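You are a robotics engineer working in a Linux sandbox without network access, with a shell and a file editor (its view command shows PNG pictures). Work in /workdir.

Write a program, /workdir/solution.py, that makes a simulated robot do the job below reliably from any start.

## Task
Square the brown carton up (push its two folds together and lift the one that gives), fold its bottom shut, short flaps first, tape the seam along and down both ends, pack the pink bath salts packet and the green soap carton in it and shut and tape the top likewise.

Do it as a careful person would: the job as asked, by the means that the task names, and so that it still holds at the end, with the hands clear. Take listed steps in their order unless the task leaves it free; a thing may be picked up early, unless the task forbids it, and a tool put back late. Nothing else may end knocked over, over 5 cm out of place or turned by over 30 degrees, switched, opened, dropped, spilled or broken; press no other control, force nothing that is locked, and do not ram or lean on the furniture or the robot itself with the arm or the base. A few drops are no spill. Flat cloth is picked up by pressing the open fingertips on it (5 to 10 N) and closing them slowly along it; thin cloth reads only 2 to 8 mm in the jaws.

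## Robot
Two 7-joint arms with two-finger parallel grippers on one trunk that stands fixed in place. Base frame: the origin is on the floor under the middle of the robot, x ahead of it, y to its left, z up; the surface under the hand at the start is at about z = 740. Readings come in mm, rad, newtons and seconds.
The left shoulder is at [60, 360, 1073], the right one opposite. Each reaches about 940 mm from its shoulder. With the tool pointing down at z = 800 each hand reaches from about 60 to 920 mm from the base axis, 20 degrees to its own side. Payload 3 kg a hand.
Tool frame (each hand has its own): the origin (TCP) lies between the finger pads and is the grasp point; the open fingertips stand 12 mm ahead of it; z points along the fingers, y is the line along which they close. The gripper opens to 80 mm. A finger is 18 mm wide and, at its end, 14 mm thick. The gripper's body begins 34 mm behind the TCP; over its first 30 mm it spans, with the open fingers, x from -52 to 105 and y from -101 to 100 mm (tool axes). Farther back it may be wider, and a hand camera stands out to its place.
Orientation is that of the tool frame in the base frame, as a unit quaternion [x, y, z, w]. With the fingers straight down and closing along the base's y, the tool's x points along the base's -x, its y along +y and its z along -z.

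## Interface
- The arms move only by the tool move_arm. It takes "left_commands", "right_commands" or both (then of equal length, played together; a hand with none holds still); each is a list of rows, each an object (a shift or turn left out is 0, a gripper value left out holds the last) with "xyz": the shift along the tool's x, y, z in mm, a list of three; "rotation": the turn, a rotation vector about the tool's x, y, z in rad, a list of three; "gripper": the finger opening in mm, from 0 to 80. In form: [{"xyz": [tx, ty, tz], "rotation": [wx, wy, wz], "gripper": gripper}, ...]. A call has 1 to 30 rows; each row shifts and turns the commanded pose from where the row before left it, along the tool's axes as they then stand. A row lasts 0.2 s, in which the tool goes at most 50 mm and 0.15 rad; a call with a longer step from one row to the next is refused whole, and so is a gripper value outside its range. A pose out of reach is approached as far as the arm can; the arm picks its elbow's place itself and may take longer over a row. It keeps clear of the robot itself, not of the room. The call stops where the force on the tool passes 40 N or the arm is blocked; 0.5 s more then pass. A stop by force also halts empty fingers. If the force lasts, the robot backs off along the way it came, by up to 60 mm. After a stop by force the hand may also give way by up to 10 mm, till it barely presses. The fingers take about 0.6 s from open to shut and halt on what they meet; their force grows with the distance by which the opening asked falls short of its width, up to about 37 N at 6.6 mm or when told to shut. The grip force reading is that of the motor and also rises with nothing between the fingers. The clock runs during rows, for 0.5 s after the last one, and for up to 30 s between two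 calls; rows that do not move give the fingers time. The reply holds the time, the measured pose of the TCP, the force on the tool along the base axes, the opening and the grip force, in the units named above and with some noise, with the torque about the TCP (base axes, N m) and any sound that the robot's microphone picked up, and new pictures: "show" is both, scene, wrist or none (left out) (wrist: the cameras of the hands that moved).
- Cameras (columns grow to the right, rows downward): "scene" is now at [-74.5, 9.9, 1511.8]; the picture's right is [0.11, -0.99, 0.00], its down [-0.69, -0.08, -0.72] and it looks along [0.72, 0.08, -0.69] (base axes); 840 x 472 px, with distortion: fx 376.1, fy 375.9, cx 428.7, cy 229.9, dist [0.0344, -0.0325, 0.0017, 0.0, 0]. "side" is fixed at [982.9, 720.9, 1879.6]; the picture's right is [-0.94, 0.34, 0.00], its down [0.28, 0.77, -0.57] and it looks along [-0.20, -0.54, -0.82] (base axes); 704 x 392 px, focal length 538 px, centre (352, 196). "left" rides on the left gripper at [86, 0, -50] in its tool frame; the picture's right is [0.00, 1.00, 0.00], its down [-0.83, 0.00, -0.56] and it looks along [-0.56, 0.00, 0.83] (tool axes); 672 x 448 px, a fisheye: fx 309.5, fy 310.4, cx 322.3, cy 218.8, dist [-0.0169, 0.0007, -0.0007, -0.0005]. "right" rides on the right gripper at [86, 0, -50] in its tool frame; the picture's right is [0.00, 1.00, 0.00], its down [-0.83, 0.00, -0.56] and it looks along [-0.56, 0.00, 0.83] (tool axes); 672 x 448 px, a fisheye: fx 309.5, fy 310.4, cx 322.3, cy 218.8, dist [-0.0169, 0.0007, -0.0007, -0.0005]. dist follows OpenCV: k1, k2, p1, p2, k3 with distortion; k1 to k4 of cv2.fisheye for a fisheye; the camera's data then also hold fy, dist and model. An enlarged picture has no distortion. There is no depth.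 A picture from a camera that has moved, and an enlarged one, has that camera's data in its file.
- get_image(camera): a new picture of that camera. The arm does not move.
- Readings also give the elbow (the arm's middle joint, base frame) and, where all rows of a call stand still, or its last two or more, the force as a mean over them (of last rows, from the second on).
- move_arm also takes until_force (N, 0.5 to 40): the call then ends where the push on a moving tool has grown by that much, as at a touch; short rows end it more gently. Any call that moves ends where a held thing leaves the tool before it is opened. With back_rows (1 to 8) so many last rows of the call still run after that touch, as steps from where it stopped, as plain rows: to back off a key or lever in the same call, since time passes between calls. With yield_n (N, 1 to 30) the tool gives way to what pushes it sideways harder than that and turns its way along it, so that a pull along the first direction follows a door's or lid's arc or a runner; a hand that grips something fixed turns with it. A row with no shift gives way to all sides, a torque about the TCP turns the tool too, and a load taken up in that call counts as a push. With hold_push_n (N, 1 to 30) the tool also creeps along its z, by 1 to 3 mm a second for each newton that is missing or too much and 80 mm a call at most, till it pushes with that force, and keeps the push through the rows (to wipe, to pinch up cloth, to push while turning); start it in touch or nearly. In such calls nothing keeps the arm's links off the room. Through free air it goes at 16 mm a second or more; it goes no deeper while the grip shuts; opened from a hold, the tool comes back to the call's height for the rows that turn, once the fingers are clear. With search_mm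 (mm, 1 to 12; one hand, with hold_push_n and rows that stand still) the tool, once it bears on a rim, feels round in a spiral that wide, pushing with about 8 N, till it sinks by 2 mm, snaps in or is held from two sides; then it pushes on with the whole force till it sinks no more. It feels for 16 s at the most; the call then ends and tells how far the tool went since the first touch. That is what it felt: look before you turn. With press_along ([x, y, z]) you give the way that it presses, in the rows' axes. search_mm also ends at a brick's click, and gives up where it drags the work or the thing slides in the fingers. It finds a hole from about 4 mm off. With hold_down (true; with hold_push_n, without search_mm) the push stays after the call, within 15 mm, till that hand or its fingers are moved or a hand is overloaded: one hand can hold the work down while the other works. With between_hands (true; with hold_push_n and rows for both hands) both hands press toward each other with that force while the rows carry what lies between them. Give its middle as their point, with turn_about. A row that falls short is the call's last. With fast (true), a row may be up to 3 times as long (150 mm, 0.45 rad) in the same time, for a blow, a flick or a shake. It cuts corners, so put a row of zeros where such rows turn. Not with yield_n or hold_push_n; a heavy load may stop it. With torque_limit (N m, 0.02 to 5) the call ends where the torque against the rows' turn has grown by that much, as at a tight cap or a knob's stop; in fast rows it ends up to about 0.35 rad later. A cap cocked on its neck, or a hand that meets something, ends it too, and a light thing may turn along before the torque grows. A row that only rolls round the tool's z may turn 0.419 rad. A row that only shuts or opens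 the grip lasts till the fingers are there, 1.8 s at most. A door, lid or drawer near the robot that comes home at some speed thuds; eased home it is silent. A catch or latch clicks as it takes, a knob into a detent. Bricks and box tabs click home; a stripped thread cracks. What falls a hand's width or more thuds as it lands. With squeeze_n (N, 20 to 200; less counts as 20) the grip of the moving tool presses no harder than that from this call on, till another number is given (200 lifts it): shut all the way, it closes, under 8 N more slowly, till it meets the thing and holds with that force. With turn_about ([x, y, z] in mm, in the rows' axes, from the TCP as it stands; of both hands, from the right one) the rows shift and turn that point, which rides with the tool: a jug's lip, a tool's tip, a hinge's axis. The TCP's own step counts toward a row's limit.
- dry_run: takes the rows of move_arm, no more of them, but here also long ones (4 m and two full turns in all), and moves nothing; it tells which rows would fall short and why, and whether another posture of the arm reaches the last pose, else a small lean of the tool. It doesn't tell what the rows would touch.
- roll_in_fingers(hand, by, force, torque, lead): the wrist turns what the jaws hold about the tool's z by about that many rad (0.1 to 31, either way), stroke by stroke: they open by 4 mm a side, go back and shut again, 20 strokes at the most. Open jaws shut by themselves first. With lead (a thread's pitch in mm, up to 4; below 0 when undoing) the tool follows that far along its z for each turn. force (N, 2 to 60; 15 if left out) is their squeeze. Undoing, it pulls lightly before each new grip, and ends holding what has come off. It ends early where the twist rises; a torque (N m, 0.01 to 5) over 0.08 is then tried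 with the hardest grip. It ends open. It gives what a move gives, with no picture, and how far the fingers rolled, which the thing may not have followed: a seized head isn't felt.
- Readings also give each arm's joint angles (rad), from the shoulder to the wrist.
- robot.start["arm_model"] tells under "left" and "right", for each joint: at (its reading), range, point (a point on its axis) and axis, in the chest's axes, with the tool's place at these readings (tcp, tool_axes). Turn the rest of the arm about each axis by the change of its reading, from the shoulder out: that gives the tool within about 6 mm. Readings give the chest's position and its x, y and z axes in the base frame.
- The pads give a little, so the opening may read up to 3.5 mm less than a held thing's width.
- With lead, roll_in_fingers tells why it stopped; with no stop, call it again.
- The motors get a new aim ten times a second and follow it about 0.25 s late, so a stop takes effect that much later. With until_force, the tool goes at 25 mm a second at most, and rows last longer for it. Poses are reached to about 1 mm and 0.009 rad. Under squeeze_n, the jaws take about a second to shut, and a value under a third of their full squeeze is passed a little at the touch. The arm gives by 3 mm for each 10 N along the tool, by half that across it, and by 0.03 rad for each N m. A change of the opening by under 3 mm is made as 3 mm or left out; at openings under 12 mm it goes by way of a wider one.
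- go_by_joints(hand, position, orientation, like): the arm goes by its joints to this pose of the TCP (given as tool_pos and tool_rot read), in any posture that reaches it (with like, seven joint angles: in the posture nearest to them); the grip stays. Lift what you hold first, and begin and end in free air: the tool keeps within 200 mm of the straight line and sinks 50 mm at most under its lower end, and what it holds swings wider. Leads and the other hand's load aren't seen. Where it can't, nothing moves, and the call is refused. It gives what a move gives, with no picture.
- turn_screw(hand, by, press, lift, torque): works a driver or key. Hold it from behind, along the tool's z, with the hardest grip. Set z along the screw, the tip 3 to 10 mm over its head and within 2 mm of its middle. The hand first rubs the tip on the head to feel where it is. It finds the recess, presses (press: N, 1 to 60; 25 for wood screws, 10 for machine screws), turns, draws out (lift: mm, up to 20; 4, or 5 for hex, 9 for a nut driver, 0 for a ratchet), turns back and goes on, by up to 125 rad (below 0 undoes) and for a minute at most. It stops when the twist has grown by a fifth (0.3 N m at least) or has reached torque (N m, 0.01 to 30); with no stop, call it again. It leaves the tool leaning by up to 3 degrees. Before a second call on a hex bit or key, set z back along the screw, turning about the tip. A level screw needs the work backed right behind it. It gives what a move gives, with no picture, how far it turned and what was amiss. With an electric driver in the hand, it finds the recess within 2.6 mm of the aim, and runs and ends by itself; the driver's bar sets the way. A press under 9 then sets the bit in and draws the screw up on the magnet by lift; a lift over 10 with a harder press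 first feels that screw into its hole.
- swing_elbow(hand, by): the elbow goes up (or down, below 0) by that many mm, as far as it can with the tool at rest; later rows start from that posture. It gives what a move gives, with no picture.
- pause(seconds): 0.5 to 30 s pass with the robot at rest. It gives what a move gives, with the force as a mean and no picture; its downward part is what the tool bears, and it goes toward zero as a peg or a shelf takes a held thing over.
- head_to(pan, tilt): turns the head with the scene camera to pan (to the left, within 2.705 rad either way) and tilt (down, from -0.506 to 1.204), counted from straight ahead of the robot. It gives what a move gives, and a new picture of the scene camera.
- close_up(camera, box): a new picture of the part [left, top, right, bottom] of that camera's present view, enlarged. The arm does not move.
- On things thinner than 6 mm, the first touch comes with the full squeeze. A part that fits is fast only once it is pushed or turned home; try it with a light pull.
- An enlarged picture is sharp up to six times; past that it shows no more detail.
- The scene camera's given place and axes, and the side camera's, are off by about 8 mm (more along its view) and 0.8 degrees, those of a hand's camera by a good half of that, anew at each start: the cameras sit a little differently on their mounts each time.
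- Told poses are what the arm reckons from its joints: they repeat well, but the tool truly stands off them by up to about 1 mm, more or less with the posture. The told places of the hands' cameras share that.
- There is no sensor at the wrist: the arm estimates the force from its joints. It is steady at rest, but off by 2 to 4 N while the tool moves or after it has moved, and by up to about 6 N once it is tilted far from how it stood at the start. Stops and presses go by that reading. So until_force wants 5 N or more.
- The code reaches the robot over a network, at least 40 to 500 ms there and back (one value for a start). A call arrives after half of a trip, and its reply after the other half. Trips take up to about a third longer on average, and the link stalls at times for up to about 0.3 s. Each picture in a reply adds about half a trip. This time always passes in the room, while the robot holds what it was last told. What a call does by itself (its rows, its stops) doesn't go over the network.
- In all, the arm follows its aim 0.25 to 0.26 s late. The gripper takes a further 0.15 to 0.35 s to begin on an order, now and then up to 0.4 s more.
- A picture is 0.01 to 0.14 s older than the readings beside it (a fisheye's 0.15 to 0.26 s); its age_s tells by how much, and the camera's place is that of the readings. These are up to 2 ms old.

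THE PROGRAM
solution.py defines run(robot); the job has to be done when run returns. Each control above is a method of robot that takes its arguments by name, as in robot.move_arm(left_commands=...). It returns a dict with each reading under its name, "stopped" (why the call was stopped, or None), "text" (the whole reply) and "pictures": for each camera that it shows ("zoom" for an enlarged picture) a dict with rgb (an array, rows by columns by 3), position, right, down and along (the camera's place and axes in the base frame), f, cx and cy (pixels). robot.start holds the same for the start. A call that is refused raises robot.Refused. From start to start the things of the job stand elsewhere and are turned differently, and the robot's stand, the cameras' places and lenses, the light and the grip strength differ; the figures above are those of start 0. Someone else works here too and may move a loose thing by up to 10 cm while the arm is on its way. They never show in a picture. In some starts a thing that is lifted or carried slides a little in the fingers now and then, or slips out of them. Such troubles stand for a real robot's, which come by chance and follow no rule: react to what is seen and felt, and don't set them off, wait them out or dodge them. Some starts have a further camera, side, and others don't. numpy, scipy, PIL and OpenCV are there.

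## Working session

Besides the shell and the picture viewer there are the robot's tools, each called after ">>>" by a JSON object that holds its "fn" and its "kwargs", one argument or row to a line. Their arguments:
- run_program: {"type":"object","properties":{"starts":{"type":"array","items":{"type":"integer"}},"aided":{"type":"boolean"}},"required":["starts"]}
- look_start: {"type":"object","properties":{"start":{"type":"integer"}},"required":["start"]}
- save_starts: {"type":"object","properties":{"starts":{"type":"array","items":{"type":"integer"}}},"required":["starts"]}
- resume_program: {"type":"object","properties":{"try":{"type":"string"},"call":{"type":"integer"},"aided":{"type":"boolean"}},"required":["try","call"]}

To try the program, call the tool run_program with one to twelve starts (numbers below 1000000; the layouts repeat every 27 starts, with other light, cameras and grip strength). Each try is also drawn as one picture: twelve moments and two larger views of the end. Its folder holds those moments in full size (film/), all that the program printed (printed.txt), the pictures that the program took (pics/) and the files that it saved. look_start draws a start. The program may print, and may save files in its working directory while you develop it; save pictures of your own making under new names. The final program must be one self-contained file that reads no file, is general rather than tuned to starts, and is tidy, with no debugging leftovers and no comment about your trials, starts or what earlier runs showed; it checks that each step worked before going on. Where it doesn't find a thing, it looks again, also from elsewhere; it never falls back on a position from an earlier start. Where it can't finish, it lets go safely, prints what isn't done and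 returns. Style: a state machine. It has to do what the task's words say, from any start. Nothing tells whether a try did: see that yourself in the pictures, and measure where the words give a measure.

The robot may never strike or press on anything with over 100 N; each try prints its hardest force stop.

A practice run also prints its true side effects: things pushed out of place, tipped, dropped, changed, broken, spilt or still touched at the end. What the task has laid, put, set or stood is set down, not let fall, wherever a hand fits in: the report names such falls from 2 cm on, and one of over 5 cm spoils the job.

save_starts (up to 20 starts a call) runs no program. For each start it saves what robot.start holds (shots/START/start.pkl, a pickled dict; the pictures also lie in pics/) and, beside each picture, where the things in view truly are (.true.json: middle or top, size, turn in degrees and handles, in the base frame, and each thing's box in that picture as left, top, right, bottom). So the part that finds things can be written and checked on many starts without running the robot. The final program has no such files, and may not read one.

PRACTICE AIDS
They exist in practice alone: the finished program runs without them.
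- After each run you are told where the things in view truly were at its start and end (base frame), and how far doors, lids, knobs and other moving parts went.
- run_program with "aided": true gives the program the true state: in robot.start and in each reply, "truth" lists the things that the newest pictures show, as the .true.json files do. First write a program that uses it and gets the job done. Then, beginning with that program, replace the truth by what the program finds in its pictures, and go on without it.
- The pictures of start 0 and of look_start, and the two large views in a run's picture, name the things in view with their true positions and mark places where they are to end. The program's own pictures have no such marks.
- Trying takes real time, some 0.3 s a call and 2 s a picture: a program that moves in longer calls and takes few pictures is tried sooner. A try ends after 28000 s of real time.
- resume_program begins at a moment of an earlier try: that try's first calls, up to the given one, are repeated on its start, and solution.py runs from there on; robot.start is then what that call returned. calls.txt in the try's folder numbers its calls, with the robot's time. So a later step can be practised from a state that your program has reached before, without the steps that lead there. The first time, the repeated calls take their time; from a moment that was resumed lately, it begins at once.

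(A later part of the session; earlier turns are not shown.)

```bash
cd /workdir; wc dev/*.py; ls | tail -30
```

```text
    12     45    851 dev/build.py
   118    574   7842 dev/dbg.py
    22     38    881 dev/e1.py
    20     69   1046 dev/e10.py
    18     52    861 dev/e11.py
    25     94   1692 dev/e12.py
    19     53   1213 dev/e13.py
     8     39    652 dev/e14.py
    12     34    743 dev/e15.py
    17     51    976 dev/e16.py
    13     43    763 dev/e17.py
     7     24    497 dev/e18.py
    11     37    699 dev/e19.py
    17     40    754 dev/e2.py
    27     90   1954 dev/e20.py
    20     56   1125 dev/e21.py
    28     70   1367 dev/e3.py
     9     22    385 dev/e4.py
    14     37    673 dev/e5.py
    24     69   1487 dev/e6.py
    25     65   1220 dev/e7.py
    24     63   1056 dev/e8.py
     9     28    611 dev/e9.py
     4     14    268 dev/ed.py
    25     79   1244 dev/g1.py
    24     60   1297 dev/kin.py
    24     68   1327 dev/lay.py
   162    865  11373 dev/lib.py
    13     42    630 dev/mont.py
    13     43    679 dev/off.py
   301   1620  13013 dev/p1_base.py
   174    867   6573 dev/p2_things.py
   243   1591  13765 dev/p3_sight.py
   181   1135   9273 dev/p3a_fit.py
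   758   4681  41043 dev/p4_job.py
    50    230   3437 dev/sim.py
     9     35    531 dev/sq.py
    11     85    932 dev/summ.py
    15     47    734 dev/t1.py
    10     33    671 dev/t2.py
     5     25    358 dev/t3.py
    37    128   2486 dev/truth_sight.py
    32    150   2547 dev/vt.py
    17     61    899 dev/x1.py
    12     69    921 dev/x2.py
    19     48   1138 dev/x3.py
     8     37    478 dev/x4.py
    50    326   2856 dev/x5.py
    14     33    427 dev/x6.py
    16     42    628 dev/x7.py
     9     17    355 dev/x8.py
    15     37    813 dev/x9.py
  2750  14161 150044 total
__pycache__
dev
pics
runs
shots
solution.py
start0
```

```bash
cd /workdir/dev; sed -n 1,400p p4_job.py
```

```text
# ---------------------------------------------------------------- the job

class Job:
    """A state machine: each state does one step, checks it and names the next state."""

    PACKING_TILT = 10       # keeps the hand's camera over the carton's wall
    SHORTEST_LEG = 30       # of the tape, down an end

    def __init__(self, robot):
        self.arms = Arms(robot)
        self.sight = Sight(self.arms)
        self.room = self.carton = self.gun = self.gun_home = None
        self.flat_spot = self.across_spot = self.ahead_spot = self.gun_spot = self.border = None
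        self.packets = {}                           # those not yet packed, by name
        self.packed = {}
        self.sealed = set()                         # the lies of the carton in which its upper seam was taped
        self.carried = None                         # name of the packet in the left hand
        self.packet_hold = self.gun_hold = None     # poses of held things in the tool's frame
        self.failed = None                          # the state that last ran into trouble

    def run(self, state='survey'):
        visits = Counter()
        while state and visits[state] < 20:
            visits[state] += 1
            try:
                state = getattr(self, state)()
            except Trouble as trouble:
                print(f'{state}: {trouble}')
                if state != 'recover':
                    self.failed = state
                state = 'recover'
        if state:
            self.give_up()
        else:
            print('The carton is packed, and taped at the bottom and the top.')

    def look(self, **expected):
        """Finds the carton anew, which should be as it was but for the changes given."""
        self.carton = self.sight.find('carton', replace(self.carton, **expected))
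        return self.carton

    def check(self, lies, **expected):
        if self.look(**expected).lie not in lies:
            raise Trouble('the carton does not lie as it should')
        return self.carton

    def find_packet(self, name):
        self.packets[name] = self.sight.find(name, self.packets[name])
        return self.packets[name]

    def within_reach(self, hand, pose):
        outward = heading(bearing(pose[0] - self.arms.model[hand].points[0]))
        return all(self.arms.margin(hand, probe) > 0.15 for probe in (shifted(pose, outward * 15), pose, backed(pose, 80)))

    def is_clear(self, pose, opening, but=None):
        """Whether a hand at this pose keeps off the carton and the packets."""
        fingers = block((-9, 9), np.outer((-1, 1), opening / 2 + vec(0, 14)).ravel(), (0, FINGERTIP))
        body = block((-25, 25), range(-100, 101, 20), (-34, -100))
        points = np.vstack(placed([fingers, body, block((50, 80, 113), (-13, 13), (-47, -85))], pose))
        others = [self.carton.bulk(), *(packet for name, packet in self.packets.items() if name != but)]
        return all(other.distance(points) >= 3 for other in others)

    # ---- getting ready

    def survey(self):
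        self.arms.park()
        self.room = self.sight.survey()
        seen, near, far = self.sight.seen, self.room.near, self.room.far
        self.carton, self.gun, self.gun_home = seen['carton'], seen['gun'], seen['gun']
        self.packets = {name: seen[name] for name in PACKETS}
        spots = [replace(self.gun, x=self.gun.x - nearer) for nearer in range(0, 200, 20)]
        self.gun_spot = next((spot for spot in spots if self.within_reach('right', shifted(self.on_handle(spot), X * 10))), spots[-1])
        y = max(np.vstack(self.gun.parts())[:, 1].max() + 310, -200)
        self.flat_spot = Thing(max(near + 130, min(self.carton.x, 690, far - 150)), y, ACROSS)
        x = max(near + 100, min(620, far - 160))
        self.across_spot = Thing(x, min(max(y + 75, -125 + 1.3 * (x - 620)), -60), ACROSS)
        x = max(near + 135, min(680, far - 190))
        self.ahead_spot = Thing(x, np.clip(max(y + 75, -130 - 1.2 * (x - 640)), -130, -70), AHEAD)
        self.border = max(self.flat_spot.y + 350, self.across_spot.y + 230)     # the hands need the table to its right
        return 'clear_space'

    def clear_space(self):
        """Sets packets that are in the hands' way, or hard to reach, aside."""
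        for name in sorted(self.packets, key=lambda n: self.packets[n].x):
            if self.find_packet(name).parts()[0][:, 1].min() < self.border - 5 or not self.packing_grasp(name):
                if grasp := self.any_grasp(name):
                    self.pick(name, grasp)
                    self.put_aside()
                    return 'clear_space'
        return 'place_flat'

    def grasp(self, name, camera, tilt, lean=0, offset=0):
        """The left hand's pose on a packet, its opening and its lean, if that is in reach and clear."""
        packet = self.packets[name]
        opening = min(80, packet.size[1] + 18)
        axes = frame(-Z, packet.along * camera) @ rot(Y, tilt) @ rot(X, lean)
        lowest = TABLE + 4 + (opening / 2 + 14) * sin(abs(lean)) + 9 * sin(tilt)
        tip = lowest if lean else max(lowest, TABLE + packet.size[2] - 16 - 0.25 * max(0, tilt - 10))
        pose = packet.at(offset, z=tip - axes[2, 2] * FINGERTIP), axes
        return (pose, opening, lean) if self.is_clear(pose, opening, name) and self.within_reach('left', pose) else None

    def packing_grasp(self, name):
        packet = self.packets[name]
        cameras = sorted((1, -1), key=lambda camera: camera * packet.along[0])
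        return next(filter(None, (self.grasp(name, camera, self.PACKING_TILT) for camera in cameras)), None)

    def any_grasp(self, name):
        ways = [(camera, tilt, lean, offset) for camera in (1, -1) for tilt in (0, 10, 25, 40)
                for lean in (0, 9, -9, 17, -17, 24, -24) for offset in (0, 18, -18)
                if 79 * sin(abs(lean)) < self.packets[name].size[2] - 7]
        ways.sort(key=lambda w: w[1] + 3 * abs(w[2]) + abs(w[3]) + 5 * w[0] * self.packets[name].along[0])
        return next(filter(None, (self.grasp(name, *way) for way in ways)), None)

    def pick(self, name, grasp):
        """Takes a packet up in the left hand."""
        arms, packet, (pose, opening, lean) = self.arms, self.packets[name], grasp
        over = backed(pose, 80)
        arms.swing(FROM_ABOVE, left=((over[0] - X * 30) * (1, 1, 0) + Z * (TABLE + 230), pose[1]), opening=opening)
        arms.go(left=[over, backed(pose, 50)])
        arms.go(left=pose, step=12, until_force=14)
        width = arms.grip('left', 0, squeeze=20)
        if not -8 < width - packet.size[1] < 4 + 35 * sin(abs(lean)):
            raise Trouble(f'the fingers did not close on the {name} packet')
        self.carried, self.packet_hold = name, within(pose, packet.pose)
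        arms.go(left=backed(pose, 20), step=10, loaded=True)

    def carrying(self, spot, bottom, flip):
        """The hand's pose that has the carried packet level over a spot, its underside at this height."""
        middle = spot.at(z=bottom + self.packets[self.carried].size[2] / 2)
        return touching(middle, rot(Z, spot.yaw + flip) @ self.packet_hold[1].T, self.packet_hold[0])

    def put_aside(self):
        """Sets the carried packet down on a free place to the left, from which it is easy to take."""
        arms, name, packet = self.arms, self.carried, self.packets[self.carried]
        others = [p for n, p in self.packets.items() if n != name]
        spots = [replace(packet, x=x, y=y, yaw=0) for x in np.arange(self.room.near + 75, 790, 145)
                 for y in np.arange(self.border + 40, max(self.room.left - 50, self.border + 41), 20)]
        spot = min(spots, key=lambda s: s.apart(packet) + s.y
                   + 100 * sum(max(0, 35 - o.distance(s.parts()[0]), 120 - o.apart(s)) for o in others))
        place, axes = arms.pose('left')
        flip = max((0, 180), key=lambda f: min(0.4, arms.margin('left', self.carrying(spot, TABLE, f)))
                   + 0.01 * self.carrying(spot, TABLE, f)[1][:, 0] @ axes[:, 0])
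        arms.go(left=(place + vec(-15, 8, 45), axes), step=20)
        arms.swing(FROM_ABOVE, left=self.carrying(spot, max(TABLE + 60, place[2]), flip), step=30)
        arms.go(left=self.carrying(spot, TABLE + 25, flip), step=25, rest=1)
        arms.lower('left', self.carrying(spot, TABLE + 1, flip), 30)
        arms.grip('left', min(80, packet.size[1] + 18))
        self.packets[name], self.carried = spot, None
        arms.raise_hands(110, 'left')
        arms.park('left')

    def place_flat(self):
        """Slides the flat carton, under the right hand's fingertips, to where both hands have room."""
        arms, spot, flat = self.arms, self.flat_spot, self.check(('flat',))
        if flat.is_at(spot, 15, 6):
            return 'square'

        def on(sheet, z):
            return sheet.at(35, z=z + FINGERTIP), frame(-Z, -sheet.across)

        arms.swing(FROM_ABOVE, right=on(flat, TABLE + 120), opening=80)
        arms.go(right=on(flat, TABLE + 25))
        arms.go(right=on(flat, TABLE + 7), step=6, rest=1)
        arms.go(right=on(spot, TABLE + 7), step=15, turn=0.07, rest=1, loaded=True)
        arms.raise_hands(120, 'right')
        arms.park('right')
        self.carton = flat.moved(spot)
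        return 'place_flat'

    # ---- squaring

    def square(self):
        """Pushes the two folds together and lifts the right one, then bends the tube past square."""
        arms, tube = self.arms, self.carton
        along, across = tube.along, tube.across
        opened = 2 if tube.lie == 'flat' else max(2, tube.corner)
        fold = tube.at(-(LENGTH + WIDTH * cos(opened)) / 2)
        left_part, right_part = vec(-9, 0, 9), vec(-9, 0, 4)

        def opening_up(angle, lift, push):
            tilt = min(bearing(vec(LENGTH + WIDTH * cos(angle), WIDTH * sin(angle))) + lift, 27)
            lean = rot(across, -tilt)
            height = 0.5 + 3 * cos(tilt) + 15 * sin(tilt)
            wall = 0 if angle < 15 else np.clip(((height - 4) * cos(angle) - 4) / sin(angle), -4, 2)
            other = fold + Z * 4 + rot(across, -lift) @ (along * (LENGTH + WIDTH * cos(angle)) + Z * WIDTH * sin(angle))
            return {'left': touching(fold + along * (wall + push / 2) + Z * height, lean @ frame(-Z, -along), left_part),
                    'right': touching(other + lean @ along * (3 * sin(angle) - push / 2),
                                      lean @ frame(-Z, along), right_part)}

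        def bending(angle):
            left, right = opening_up(90, 1, 0).values()
            rise = along * (LENGTH * (1 - cos(angle)) + 4) + Z * LENGTH * sin(angle)
            return {'left': touching(left[0] + left[1] @ left_part + rise, rot(across, -min(angle, 20)) @ left[1], left_part),
                    'right': touching(right[0] + right[1] @ right_part, rot(across, 0.7 * angle) @ right[1], right_part)}

        def beside(gap, height=0):
            return {hand: shifted(pose, Z * height) for hand, pose in opening_up(opened, 0.1, -2 * gap).items()}

        gap = 11 + opened / 2
        arms.swing(FROM_ABOVE, **beside(gap, 160), opening=50)
        arms.go(**beside(gap, 15))
        arms.go(**beside(gap, 2), step=3, rest=1)
        arms.follow([beside(1, 2), beside(-2), beside(-5)], step=4, rest=2)
        if opened < 15:     # nearly flat, it gives only to a firm push
            lift = max(0, (12 - opened) * 0.4)
            arms.go(**opening_up(opened, lift, 10), step=8, turn=0.04, rest=2, loaded=True)
            arms.go(**opening_up(opened, lift, 29), step=1.5, rest=2, loaded=True)
        stages = [stage for stage in ((15, 0.5, 24), (25, 1, 10), (40, 1, 2), (60, 1, 0)) if stage[0] > opened] + [(80, 1, 0)]
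        arms.follow([opening_up(*stage) for stage in stages], step=8, turn=0.04, rest=1, loaded=True)
        arms.follow([bending(a) for a in (5, 15, 25, 35, 44)], step=10, turn=0.05, rest=20, loaded=True)
        arms.follow([bending(a) for a in (30, 15, 5, 1)], step=10, turn=0.05, rest=1, loaded=True)
        left, right = arms.pose('left'), arms.pose('right')
        arms.go(left=[shifted(left, -along * 35 + Z * 15), shifted(left, -along * 90 + Z * 230)],
                right=[shifted(right, along * 45 + Z * 20), shifted(right, along * 90 + Z * 130)], step=25)
        arms.park()
        middle = fold + along * (LENGTH / 2 + 15)
        if abs(self.check(('lying',), x=middle[0], y=middle[1], lie='lying', corner=90).corner - 90) > 12:
            raise Trouble('the carton did not stay square')
        return 'stand_up'

    def stand_up(self):
        """Takes the tube by its end walls and stands it on its top flaps."""
        arms, tube, spot = self.arms, self.carton, self.across_spot
        toward_bottom, over_middle = 12, 45

        def holding(point, yaw, roll, gap):
            along = heading(yaw)
            return {h: touching(point - inward * (END + gap), rot(-along, roll) @ frame(inward, Z), vec(0, 0, FINGERTIP))
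                    for h, inward in (('left', along), ('right', -along))}

        start = tube.at(0, -toward_bottom, TABLE + SIDE + over_middle)
        goal = spot.at(0, over_middle, TABLE + FLAP + HEIGHT / 2 + toward_bottom + 2)
        arms.swing(FROM_SIDE, **holding(start + Z * 170, tube.yaw, -20, 80), opening=30)
        arms.go(**holding(start, tube.yaw, -20, 30))
        arms.go(**holding(start, tube.yaw, -20, -4), step=6, rest=2)
        arms.follow([holding(start + (goal - start) * f + Z * 60, tube.yaw + wrap(spot.yaw - tube.yaw) * f, -20 + 90 * f, -4)
                     for f in (0, 0.25, 0.5, 0.75, 1)], step=20, loaded=True)
        arms.go(**holding(goal, spot.yaw, 70, -3), step=10, rest=1, loaded=True)
        arms.go(**holding(goal, spot.yaw, 70, 30), step=8, loaded=True)
        arms.go(**holding(goal + Z * 200, spot.yaw, 0, 90))
        arms.park()
        self.carton = Carton(spot.x, spot.y, spot.yaw, 'down')
        return 'fold_short'

    # ---- flaps

    def bring(self, spot):
        """Has the standing carton at a spot. Returns it as it is seen there."""
        lie = self.carton.lie
        for _ in range(3):
            if self.check((lie,)).is_at(spot, 35, 10):
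                return self.carton
            self.steer(spot)
        raise Trouble('the carton does not go to its place')

    def steer(self, spot):
        """Slides and turns the carton to a spot by a long flap, pinched in the right hand."""
        arms, box = self.arms, self.carton
        tilt = rot(-box.along, box.long[0])
        point = box.at(0, -(WIDTH + BOARD) / 2, box.crease) + tilt @ Z * (FLAP - 13)

        def along_the_way(share, axes):
            turn = rot(Z, wrap(spot.yaw - box.yaw) * share)
            return box.at() + (spot.at() - box.at()) * share + turn @ (point - box.at()), turn @ axes

        axes = max((tilt @ frame(-Z, box.along * side) for side in (-1, 1)),
                   key=lambda axes: min(arms.margin('right', along_the_way(share, axes)) for share in (0, 0.5, 1)))
        pose = point, axes
        arms.swing(FROM_ABOVE, right=shifted(backed(pose, 50), Z * 60), opening=45)
        arms.go(right=[backed(pose, 50), pose], step=15)
        if not 1 < arms.grip('right', 0, squeeze=20) < 8:
            raise Trouble('the fingers did not close on the flap')
        arms.go(right=[along_the_way(f, axes) for f in np.linspace(0, 1, 9)[1:]], step=12, turn=0.08, rest=1, loaded=True)
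        arms.grip('right', 45)
        pose = backed(arms.pose('right'), 50)
        arms.go(right=[pose, shifted(pose, Z * 60)])
        arms.park('right')
        self.carton = box.moved(spot)

    def fold_short(self):
        """Bends both short flaps far into the carton, so that they stay about level."""
        arms, box = self.arms, self.bring(self.across_spot)

        def at(inside, height):
            poses = {}
            for hand, inward in (('left', box.along), ('right', -box.along)):
                axes = frame(inward * cos(78) - Z * sin(78), -box.across)
                point = box.at(0, -12, box.crease + height) + inward * (inside - LENGTH / 2)
                poses[hand] = touching(point, axes, vec(0, 40 * np.sign(axes[:, 1] @ inward), FINGERTIP))
            return poses

        outside = -35 + FLAP * sin(min(*box.short, 0))
        arms.swing(FROM_ABOVE, **at(outside, 130), opening=80)
        arms.go(**at(outside, 46))
        arms.follow([at(*p) for p in ((10, 42), (22, 25), (28, 8), (28, -5), (27, -20), (22, -28), (16, -33), (9, -35))],
                    step=7, rest=14)
        arms.follow([at(*p) for p in ((27, -20), (29, 0), (29, 40))], step=12, loaded=True)
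        arms.go(**at(10, 140))
        arms.park()
        if min(self.look(short=(85, 85)).short) < 65:
            raise Trouble('a short flap did not stay folded')
        return 'fold_long'

    def fold_long(self):
        """Folds both long flaps down on the short ones. They spring about halfway back."""
        arms, box = self.arms, self.bring(self.ahead_spot)
        tips = np.array([(-9, 0, 9), (-6, 0, 12), (6, 0, 12)], float)

        def at(angle, gap=0):
            poses = {}
            for hand, inward in (('left', -box.across), ('right', box.across)):
                axes = pitched(inward, 30)
                outward, up = Z * sin(angle) - inward * cos(angle), inward * sin(angle) + Z * cos(angle)
                height = tips @ axes.T @ outward
                weight = np.exp((height.min() - height) / 1.5)
                contact = weight @ tips @ axes.T / weight.sum()
                crease = box.at(z=box.crease + 1) - inward * WIDTH / 2
                poses[hand] = crease + up * (45 - contact @ up) + outward * (BOARD + gap - height.min()), axes
            return poses

        start = min(*box.long, 30)
        arms.swing(FROM_SIDE, **{h: shifted(p, Z * 110) for h, p in at(start, 50).items()}, opening=40)
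        arms.go(**at(start, 25))
        arms.follow([at(a) for a in np.linspace(start, 55, 5)], step=5, until_force=20)     # a raised short flap would jam them
        arms.follow([at(a) for a in (67, 79, 91)], step=8, rest=3, loaded=True)
        arms.follow([at(70), at(50), at(30), at(30, 40)], step=15, loaded=True)
        arms.raise_hands(110, *HANDS)
        arms.park()
        if min(self.look(long=(47, 47)).long) < 30:
            raise Trouble('a long flap did not stay folded')
        return 'take_gun'

    def spread(self, toward, reach, flap, angle):
        """Bends two opposite flaps outward, with a hand inside each."""
        arms, box = self.arms, self.carton

        def at(bent, height=0):
            poses = {}
            for hand, inward in (('left', toward), ('right', -toward)):
                point = box.at(z=box.crease + height) - inward * reach + (Z * cos(bent) - inward * sin(bent)) * (flap - 23)
                poses[hand] = touching(point, pitched(inward, 68, camera_up=False), vec(8, 0, 10))
            return poses

        arms.swing(FROM_ABOVE, **at(0, 130), opening=0)
        arms.follow([at(-22, 50), at(-22)], step=20)
        arms.follow([at(a) for a in (0, angle / 3, 2 * angle / 3, angle)], step=8, rest=1)
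        arms.follow([at(angle / 2), at(0), at(0, 130)], step=20, loaded=True)
        arms.park()

    # ---- taping

    @staticmethod
    def on_handle(gun, camera=-1, tilt=0, back=0):
        """The right hand's pose on a gun's handle; as for taping, unless told otherwise.

        Its camera is toward the nose (1) or the tail (-1); it may lean to the tail, and hold farther back.
        """
        place, axes = gun.pose
        return place + axes @ (GUN_GRASP - X * back), frame(gun.along * sin(tilt) - Z * cos(tilt), gun.along * camera)

    def grip_handle(self, pose, squeeze=200):
        arms = self.arms
        arms.swing(FROM_ABOVE, right=shifted(backed(pose, 80), Z * 100 - X * 30), opening=55)
        arms.go(right=[backed(pose, 80), backed(pose, 50)])
        arms.go(right=pose, step=15, rest=1, until_force=14)
        if not 19 < arms.grip('right', 0, squeeze) < 25:
            raise Trouble('the fingers did not close on the handle')

    def release_handle(self):
        arms = self.arms
        arms.grip('right', 55)
        self.gun_hold, pose = None, backed(arms.pose('right'), 80)
        arms.go(right=[pose, shifted(pose, Z * 70 - X * 30)])

    def way_to_hold(self, stops, ways):
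        """The first of these ways of holding the handle that serves for the gun at all these stops."""
        return next((way for way in ways if self.is_clear(self.on_handle(stops[0], *way), 55)
                     and all(self.within_reach('right', self.on_handle(stop, *way)) for stop in stops)), None)

    def move_gun(self, goal):
        """Does the next thing that it takes to have the gun lie at a place, on its plate."""
        gun = self.gun
        turn = np.clip(wrap(goal.yaw - gun.yaw), -60, 60)
        stops = [replace(gun, x=gun.x + (goal.x - gun.x) * f, y=gun.y + (goal.y - gun.y) * f, yaw=gun.yaw + turn * f ** 2)
                 for f in np.linspace(0, 1, 7)]
        holds = [(camera, tilt, back) for tilt, back in ((0, 0), (12, 25), (0, 90), (12, 90), (22, 90)) for camera in (-1, 1)]
        if gun.plate_up and (way := self.way_to_hold([gun], [(1, 0, GUN_TAIL), (-1, 0, GUN_TAIL)])):
            self.turn_gun_over(way[0])
        elif way := self.way_to_hold(stops, holds):
            self.slide_gun(stops, way)
        else:
            self.drag_gun(goal)
        self.arms.park('right')

    def slide_gun(self, stops, way):
        self.grip_handle(self.on_handle(self.gun, *way))
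        self.arms.go(right=[shifted(self.on_handle(stop, *way), Z * 2) for stop in stops], step=15, turn=0.08, rest=1, loaded=True)
        self.gun = stops[-1]
```

```bash
cd /workdir/dev; sed -n 401,760p p4_job.py
```

```text
        self.release_handle()

    def drag_gun(self, goal):
        """Draws the gun some way toward a place, with the fingertips pressed on its roll."""
        arms, gun = self.arms, self.gun
        shift = (goal.at() - gun.at()) * min(1, 120 / max(1, gun.apart(goal)))
        top = gun.parts()[1].mean(axis=0) * (1, 1, 0) + Z * (TABLE + 54 + FINGERTIP)
        poses = [(top, frame(-Z, heading(camera))) for camera in range(-180, 180, 20)]
        pose = next((pose for pose in poses if self.is_clear(pose, 70) and self.within_reach('right', pose)
                     and self.within_reach('right', shifted(pose, shift))), None)
        if not pose:
            raise Trouble('there is no way to take the gun')
        arms.swing(FROM_ABOVE, right=backed(pose, 180), opening=70)
        arms.go(right=backed(pose, 20))
        arms.lower('right', backed(pose, -3), 15)
        arms.go(right=arms.pose('right'), rest=3, hold_push_n=10)
        arms.go(right=shifted(arms.pose('right'), shift), step=10, rest=1, hold_push_n=10)
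        arms.raise_hands(180, 'right')
        self.gun = replace(gun, x=gun.x + shift[0], y=gun.y + shift[1])

    def turn_gun_over(self, camera):
        """Lifts the gun by its tail, so that it hangs, and lays it down on its other side."""
        arms, length = self.arms, 290
        spot = Gun(min(self.gun_spot.x, max(640, self.room.near + 70)), self.gun_spot.y, -25, not self.gun.plate_up)

        def laying(rise):
            pose = self.on_handle(spot, -camera, rise * 0.6, GUN_TAIL)
            return shifted(pose, (spot.along * (1 - cos(rise)) + Z * sin(rise)) * length)

        pose = self.on_handle(self.gun, camera, 0, GUN_TAIL)
        self.grip_handle(pose, squeeze=20)
        arms.go(right=[shifted(pose, self.gun.along * ahead + Z * up) for ahead, up in ((20, 120), (20, length + 35))], step=15, loaded=True)
        arms.swing(FROM_ABOVE, right=shifted(laying(70), Z * 55), step=20, turn=0.1, rest=2)
        arms.go(right=[laying(rise) for rise in range(70, -1, -10)], step=12, rest=1)
        self.gun = spot
        self.release_handle()

    def take_gun(self):
        """Takes the gun by its handle. If it lies awkwardly, it is first moved to a handy place."""
        self.gun = self.sight.find('gun', self.gun)
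        if self.gun.plate_up or not self.way_to_hold([self.gun], [(-1, 0, 0)]):
            self.move_gun(self.gun_spot)
            return 'take_gun'
        pose = self.on_handle(self.gun)
        self.grip_handle(pose)
        self.gun_hold = within(pose, self.gun.pose)
        self.arms.go(right=shifted(pose, Z * 50), step=8, loaded=True)
        return 'tape_far_end'

    def gun_and_hand(self):
        return placed(self.gun.shape, self.gun_hold) + hand_parts(22)

    def wielding(self, run, height, dip, aside=0):
        """The hand's pose that has the roller this far from the carton's middle toward the robot
        and over its lid, the gun's nose dipped."""
        box, (origin, axes) = self.carton, self.gun_hold
        nose, up = box.along * cos(dip) - Z * sin(dip), box.along * sin(dip) + Z * cos(dip)
        return touching(box.at(-run, aside, box.lid + height),
                        np.column_stack([nose, up, np.cross(nose, up)]) @ axes.T, origin + axes @ GUN_ROLLER)

    def beside_carton(self, run):
        return self.wielding(run, TABLE + 60 - self.carton.lid, 70, -210)

    def holding_shut(self, height):
        """The left hand's pose with a fingertip on each long flap, at this height over the lid."""
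        box = self.carton
        return touching(box.at(-25, 0, box.lid + height), pitched(box.along, 76, camera_up=False), vec(6, 0, FINGERTIP))

    def holding_down(self, height):
        """The left hand's pose on the lid's far half, out of the right arm's way."""
        box = self.carton
        return touching(box.at(45, 12, box.lid + height), pitched(heading(box.yaw - 75), 50), vec(-7, 0, 11))

    def roller_place(self):
        """Where the roller is: toward the robot from the carton's middle, aside, and over the lid."""
        box, roller = self.carton, placed(placed([GUN_ROLLER], self.gun_hold), self.arms.pose('right'))[0]
        return (roller - box.at(z=box.lid)) @ rot(Z, box.yaw) * (-1, 1, 1)

    def tape_far_end(self):
        """Holds the long flaps shut, and runs the roller up the far end and on to the lid."""
        arms, gun, wall, grasped = self.arms, self.wielding, END + ROLLER_RADIUS, self.gun_hold
        arms.swing(FROM_SIDE, self.gun_and_hand(), right=self.beside_carton(-50), step=20, turn=0.09, rest=2)
        origin, axes = self.gun_hold = self.sight.in_hand('right', 'gun', self.gun, grasped, (5, 4, 4))
        slide, tilt = within(grasped, self.gun_hold)
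        if np.linalg.norm(slide) > 14 or Rotation.from_matrix(tilt).magnitude() > np.radians(6):
            raise Trouble('the gun has slid in the fingers')
        self.check((self.carton.lie,))
        arms.swing(FROM_ABOVE, left=self.holding_shut(130), opening=56)
        arms.go(left=self.holding_shut(55))
        arms.go(left=self.holding_shut(-7), step=8, rest=1)
        arms.go(right=[gun(-wall - 22, -62, 90, -125), gun(-wall - 20, -62, 90)], step=25, rest=1)
        # The tape needs a firm press, which pries the jaws apart. A weak grip is twisted further, so that it wedges;
        # the gun then sinks a little in it.
        twist = np.clip(1.3 * (28 - arms.readings['right_grip_force']), 0, 14)
        pressing = [(place, rot(self.carton.across, twist) @ turn) for place, turn in (gun(20 - wall, h, 90) for h in (-62, -5))]
        arms.go(right=[gun(20 - wall, -62, 90), pressing[0]], step=5, turn=0.05, rest=2)
        arms.go(right=[pressing[1], gun(14 - wall, 5, 90), gun(10 - wall, 21 + twist, 90), gun(-96, 21 + twist, 90)],
                step=5, turn=0.05, loaded=True)
        for height in np.arange(11 + twist, 0, -3):
            arms.go(right=gun(-96, height, 90), step=4, rest=1, loaded=True)
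            if self.roller_place()[2] > height + 1.5:      # the lid bears the roller, and so tells where it is
                self.gun_hold = origin + axes[:, 0] * (self.roller_place()[2] - ROLLER_RADIUS), axes
                return 'tape_seam'
        raise Trouble('the roller does not meet the lid')

    def tape_seam(self):
        """Runs the roller along the seam; the left hand gives way and takes hold again behind it."""
        arms, gun, box = self.arms, self.wielding, self.carton
        arms.go(right=[gun(-96, 9, 90), gun(-65, 9, 90)], step=5, rest=1, loaded=True)
        arms.go(left=[shifted(self.holding_shut(65), -box.along * 35),
                      shifted(self.holding_shut(120), box.across * 200 - box.along * 40)])
        arms.go(right=gun(-20, 9, 90), step=10, rest=1, loaded=True)
        self.carton = self.sight.glimpse(replace(box, long=(90, 90), short=(90, 90)),
                                         placed(self.gun_and_hand(), arms.pose('right')))
        arms.go(right=[gun(40, 7.5, 45), gun(85, 5, 5)], step=10, turn=0.1, rest=1, loaded=True)
        arms.swing(FROM_ABOVE, left=self.holding_down(55), opening=40)
        arms.go(left=self.holding_down(15))
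        arms.go(left=self.holding_down(-8), step=5, rest=1)
        return 'tape_near_end'

    def tape_near_end(self):
        """Runs the roller down the near end. That nudges the carton, and so tells where its wall is."""
        arms, gun, wall = self.arms, self.wielding, END + ROLLER_RADIUS
        arms.go(right=[gun(wall + 6, 5, 5), gun(wall + 6, -9, 5)], step=6, loaded=True)
        arms.go(right=[gun(wall - 5, -9, 5), gun(wall - 7, -40, 8), gun(wall - 9, -66, 15)], step=4, rest=1, loaded=True)
        self.carton = self.carton.moved(Thing(*self.carton.at(wall - self.roller_place()[0])[:2], self.carton.yaw))
        return 'cut_tape'

    def cut_tape(self):
        """Tips the gun up until its blade meets the wall."""
        arms, gun, wall = self.arms, self.wielding, END + ROLLER_RADIUS
        cutting = END + BLADE @ vec(cos(56), sin(56))
        arms.go(right=[gun(wall + 5, -66, 18), gun(wall + 5, -57, 40), gun(cutting + 8, -57, 56)], step=12, turn=0.1, loaded=True)
        arms.go(right=gun(cutting - 5, -57, 56), step=3, rest=2, loaded=True)
        arms.go(right=gun(cutting + 20, -52, 56), step=12, loaded=True)
        arms.go(right=[gun(cutting + 20, -30, 75, -60), gun(cutting + 15, -30, 80, -130), self.beside_carton(-50)], step=30)
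        arms.go(left=[self.holding_down(40), shifted(self.holding_down(110), (self.carton.across - self.carton.along) * 100)])
        return 'return_gun'

    def return_gun(self):
        arms, lying = self.arms, self.on_handle(self.gun_spot)
        arms.swing(FROM_ABOVE, self.gun_and_hand(), right=shifted(lying, Z * 50), step=20, turn=0.09, rest=2)
        arms.lower('right', lying, 60)
        self.gun = self.gun_spot
        self.release_handle()
        arms.park()
        return 'check_tape'

    def check_tape(self):
        """Measures the tape along the seam and down both ends."""
        box = self.check((self.carton.lie,))
        self.gun = self.sight.find('gun', self.gun)
        if box.lie not in self.sealed and min(box.long) > 70:
            near, seam, far = self.sight.tape(box)
            print(f'tape: {seam:.0f} mm along the seam, {near:.0f} and {far:.0f} mm down the ends')
            if seam > LENGTH - 10 and min(near, far) >= self.SHORTEST_LEG:
                self.sealed.add(box.lie)
        if box.lie not in self.sealed:
            return 'take_gun'
        return 'turn_over' if box.lie == 'down' else 'tidy_up'

    def tidy_up(self):
        """Sees that the gun lies where it was found."""
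        self.gun = self.sight.find('gun', self.gun)
        if self.gun_is_home():
            return None
        self.move_gun(self.gun_home)
        return 'tidy_up'

    def gun_is_home(self):
        return self.gun_hold is None and self.gun.is_at(self.gun_home, 25, 12) and not self.gun.plate_up

    # ---- packing

    def turn_over(self):
        """Takes the carton by its long walls and turns it the right way up."""
        arms, box = self.arms, self.carton
        spot = Thing(max(self.room.near + 130, self.across_spot.x), self.ahead_spot.y, box.yaw)
        below_middle = 20

        def holding(where, z, roll, pitch, gap):
            edge = -6 if roll < -90 else 6      # the tip's edge that it rocks on when pitched
            point = where.at(z=z) + rot(where.across, roll) @ Z * edge
            return {h: touching(point - inward * (SIDE + gap),
                                rot(np.cross(Z, inward), pitch) @ rot(where.across, roll) @ frame(inward, Z),
                                vec(edge, 0, FINGERTIP))
                    for h, inward in (('left', -where.across), ('right', where.across))}

        start = box.crease - HEIGHT / 2 - below_middle
        goal = replace(box, lie='up').crease - HEIGHT / 2 + below_middle + 1
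        high = TABLE + 185
        arms.swing(FROM_SIDE, **holding(box, start + 200, -135, 0, 80), opening=70)
        arms.follow([holding(box, start + 120, -180, 0, 50), holding(box, start, -180, 13, 25)])
        arms.go(**holding(box, start, -180, 13, -4.5), step=6, rest=2)
        arms.follow([holding(box, start + 25, -180, 13, -4.5), holding(box, high, -180, 0, -4.5)], step=15, loaded=True)
        arms.follow([holding(Thing(box.x + (spot.x - box.x) * f, box.y + (spot.y - box.y) * f, box.yaw), high, -180 + 180 * f, 0, -4.5)
                     for f in np.linspace(0, 1, 7)[1:]], step=20, loaded=True)
        arms.follow([holding(spot, goal + 40, 0, 13, -4.5), holding(spot, goal, 0, 13, -4)], step=12, rest=1, loaded=True)
        arms.go(**holding(spot, goal, 0, 13, 25), step=8, loaded=True)
        arms.go(**holding(spot, goal + 220, 0, 30, 90))
        arms.park()
        self.carton = Carton(spot.x, spot.y, spot.yaw, 'up')
        return 'open_long'

    def open_long(self):
        """Spreads the long flaps, to let the hand in."""
        box = self.bring(self.ahead_spot if self.carton.apart(self.ahead_spot) > 90 else replace(self.carton, yaw=AHEAD))
        self.spread(-box.across, WIDTH / 2, FLAP, 55)
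        if max(self.look(long=(-27, -27)).long) > -15:
            raise Trouble('a long flap did not stay spread')
        return 'open_short'

    def open_short(self):
        box = self.bring(self.across_spot)
        self.spread(box.along, LENGTH / 2, FLAP - BOARD, 28)
        if max(self.look(short=(-10, -10)).short) > 5:
            raise Trouble('a short flap did not stay spread')
        return 'pack'

    def pack(self):
        """Lays the pink packet on the bottom and the green one on it."""
        if not self.packets:
            return 'fold_short'
        arms, name = self.arms, next(iter(self.packets))
        self.bring(self.across_spot)
        packet = self.find_packet(name)
        grasp = self.packing_grasp(name)
        if not grasp:
            self.make_room(name)
            return 'pack'
        self.pick(name, grasp)
        hold = self.sight.in_hand('left', name, packet, self.packet_hold, (8, 1.5, 2))
        if np.linalg.norm(hold[0] - self.packet_hold[0]) > 8:
            raise Trouble(f'the {name} packet is not held by its middle')
        box = self.check(('up',))
        spot = Thing(*box.at(0, 13)[:2], box.yaw + 90)
        flip = min((0, 180), key=lambda f: self.carrying(spot, TABLE, f)[1][:, 0] @ box.across)
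        bottom, above = self.packing_height(), box.crease + FLAP + 15
        arms.raise_hands(above - TABLE - 20, 'left')
        arms.swing(FROM_ABOVE, left=self.carrying(spot, above, flip), step=30, rest=1)
        arms.go(left=self.carrying(spot, bottom + 100, flip), step=20)
        arms.lower('left', self.carrying(spot, bottom, flip), 16)
        arms.grip('left', packet.size[1] + 14)
        arms.go(left=self.carrying(spot, above, flip), step=20)
        self.carried = None
        arms.park('left')
        if not self.sight.lies_inside(name, box):
            raise Trouble(f'the {name} packet is not seen in the carton')
        self.packed[name] = self.packets.pop(name)
        return 'pack'

    def packing_height(self):
        return TABLE + BOARD + sum(packed.size[2] for packed in self.packed.values()) + (2 if self.packed else 7)

    def repack(self):
        """Draws a packet that has fallen into the carton to the middle, takes it up and sets it down."""
        arms, box, name = self.arms, self.carton, next(iter(self.packets))
        pose = (box.at(0, 13, self.packing_height() + PACKETS[name][2] - 6),
                frame(-Z, -box.across) @ rot(Y, self.PACKING_TILT))
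        packet = self.packed[name] = self.packets.pop(name)
        print(f'The {name} packet has fallen into the carton.')
        arms.swing(FROM_ABOVE, left=shifted(pose, Z * 180), opening=80)
        arms.go(left=shifted(pose, Z * 100), step=20)
        for _ in range(3):
            arms.lower('left', pose, 60)
            if arms.pose('left')[0][2] < pose[0][2] + 5:
                break
            arms.go(left=arms.pose('left'), rest=3, hold_push_n=7)      # a fingertip stands on the packet
            arms.go(left=arms.pose('left'), rest=5, hold_push_n=7, opening=15)
            arms.raise_hands(15, 'left')
            arms.grip('left', 80)
        width = arms.grip('left', 0, squeeze=20)
        self.packed[name] = min(packet.lies(), key=lambda lie: abs(lie.size[1] - width))
        if abs(self.packed[name].size[1] - width) > 8:
            raise Trouble(f'the {name} packet cannot be taken up in the carton')
        arms.go(left=shifted(pose, Z * 30), step=10, rest=1)
        arms.lower('left', pose, 12)
        arms.grip('left', width + 14)
        arms.go(left=shifted(pose, Z * 180), step=20)
        arms.park('left')
        return 'pack'

    def make_room(self, name):
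        """Moves a packet that cannot be packed from where it lies, and if need be the carton first."""
        if not self.any_grasp(name):
            self.bring(replace(self.across_spot, y=self.across_spot.y - 100))
        if not (grasp := self.any_grasp(name)):
            raise Trouble(f'there is no way to take the {name} packet')
        self.pick(name, grasp)
        self.put_aside()

    # ---- trouble

    def recover(self):
        """Lets go, and takes the job up again from what is then seen."""
        self.let_go()
        if self.failed == 'survey':
            return 'survey'
        box = self.look()
        if box.lie == 'flat':
            return 'clear_space'
        if box.lie == 'lying':
            return 'stand_up' if abs(box.corner - 90) <= 12 else 'square'
        if self.failed == 'pack' and self.sight.lies_inside(next(iter(self.packets)), box):
            return 'repack'
        return {'stand_up': 'fold_short', 'repack': 'pack', 'fold_long': 'fold_short' if max(box.long) < 30 else 'fold_long',
                **dict.fromkeys(('take_gun', 'tape_far_end', 'tape_seam', 'tape_near_end', 'cut_tape', 'return_gun'), 'check_tape'),
                'turn_over': 'turn_over' if box.lie == 'down' else 'open_long'}.get(self.failed, self.failed)

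    def let_go(self):
        """Puts down what the hands still hold, and takes them out of the way."""
        arms = self.arms
        if not arms.held['left']:
            self.carried = None
        if not arms.held['right']:
            self.gun_hold = None
        if self.carried:
            arms.raise_hands(max(0, TABLE + 220 - arms.pose('left')[0][2]), 'left')
            self.put_aside()
        self.draw_back('left')
        if self.gun_hold:
            self.free_gun()
            self.return_gun()
        self.draw_back('right')

    def draw_back(self, hand):
        arms = self.arms
        if not arms.is_parked(hand):
            arms.grip(hand, min(80, arms.opening(hand) + 20))
            place, axes = pose = backed(arms.pose(hand), 40)
            arms.go(**{hand: [pose, (vec(*place[:2], max(place[2], 1060)), axes)]}, step=25)
        arms.park(hand)

    def free_gun(self):
        """Takes the gun off the carton's ends, and up."""
        pose, (run, aside, height) = self.arms.pose('right'), self.roller_place()
        if abs(aside) < SIDE + 30 and abs(run) > END - 10:
            pose = shifted(pose, -self.carton.along * np.sign(run) * 20)
        self.arms.go(right=[pose, shifted(pose, Z * max(0, 70 - height))], step=20)

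    def set_down_here(self, hand):
        place, axes = self.arms.pose(hand)
        if self.arms.held[hand]:
            self.arms.lower(hand, (vec(*place[:2], TABLE + 20), axes), np.inf)
        self.draw_back(hand)

    def give_up(self):
        for action in (self.let_go, *(partial(self.set_down_here, hand) for hand in HANDS)):
            try:
                action()
            except Trouble as trouble:
                print(f'letting go: {trouble}')
        steps = {'squaring the carton': self.carton and self.carton.lie in ('down', 'up'),
                 'shutting and taping the bottom': 'down' in self.sealed,
                 **{f'packing the {name} packet': name in self.packed for name in PACKETS},
                 'shutting and taping the top': 'up' in self.sealed,
                 'putting the tape gun back': self.gun is None or self.gun_is_home()}
        print('Not done: ' + ', '.join(step for step, done in steps.items() if not done) + '.')
```

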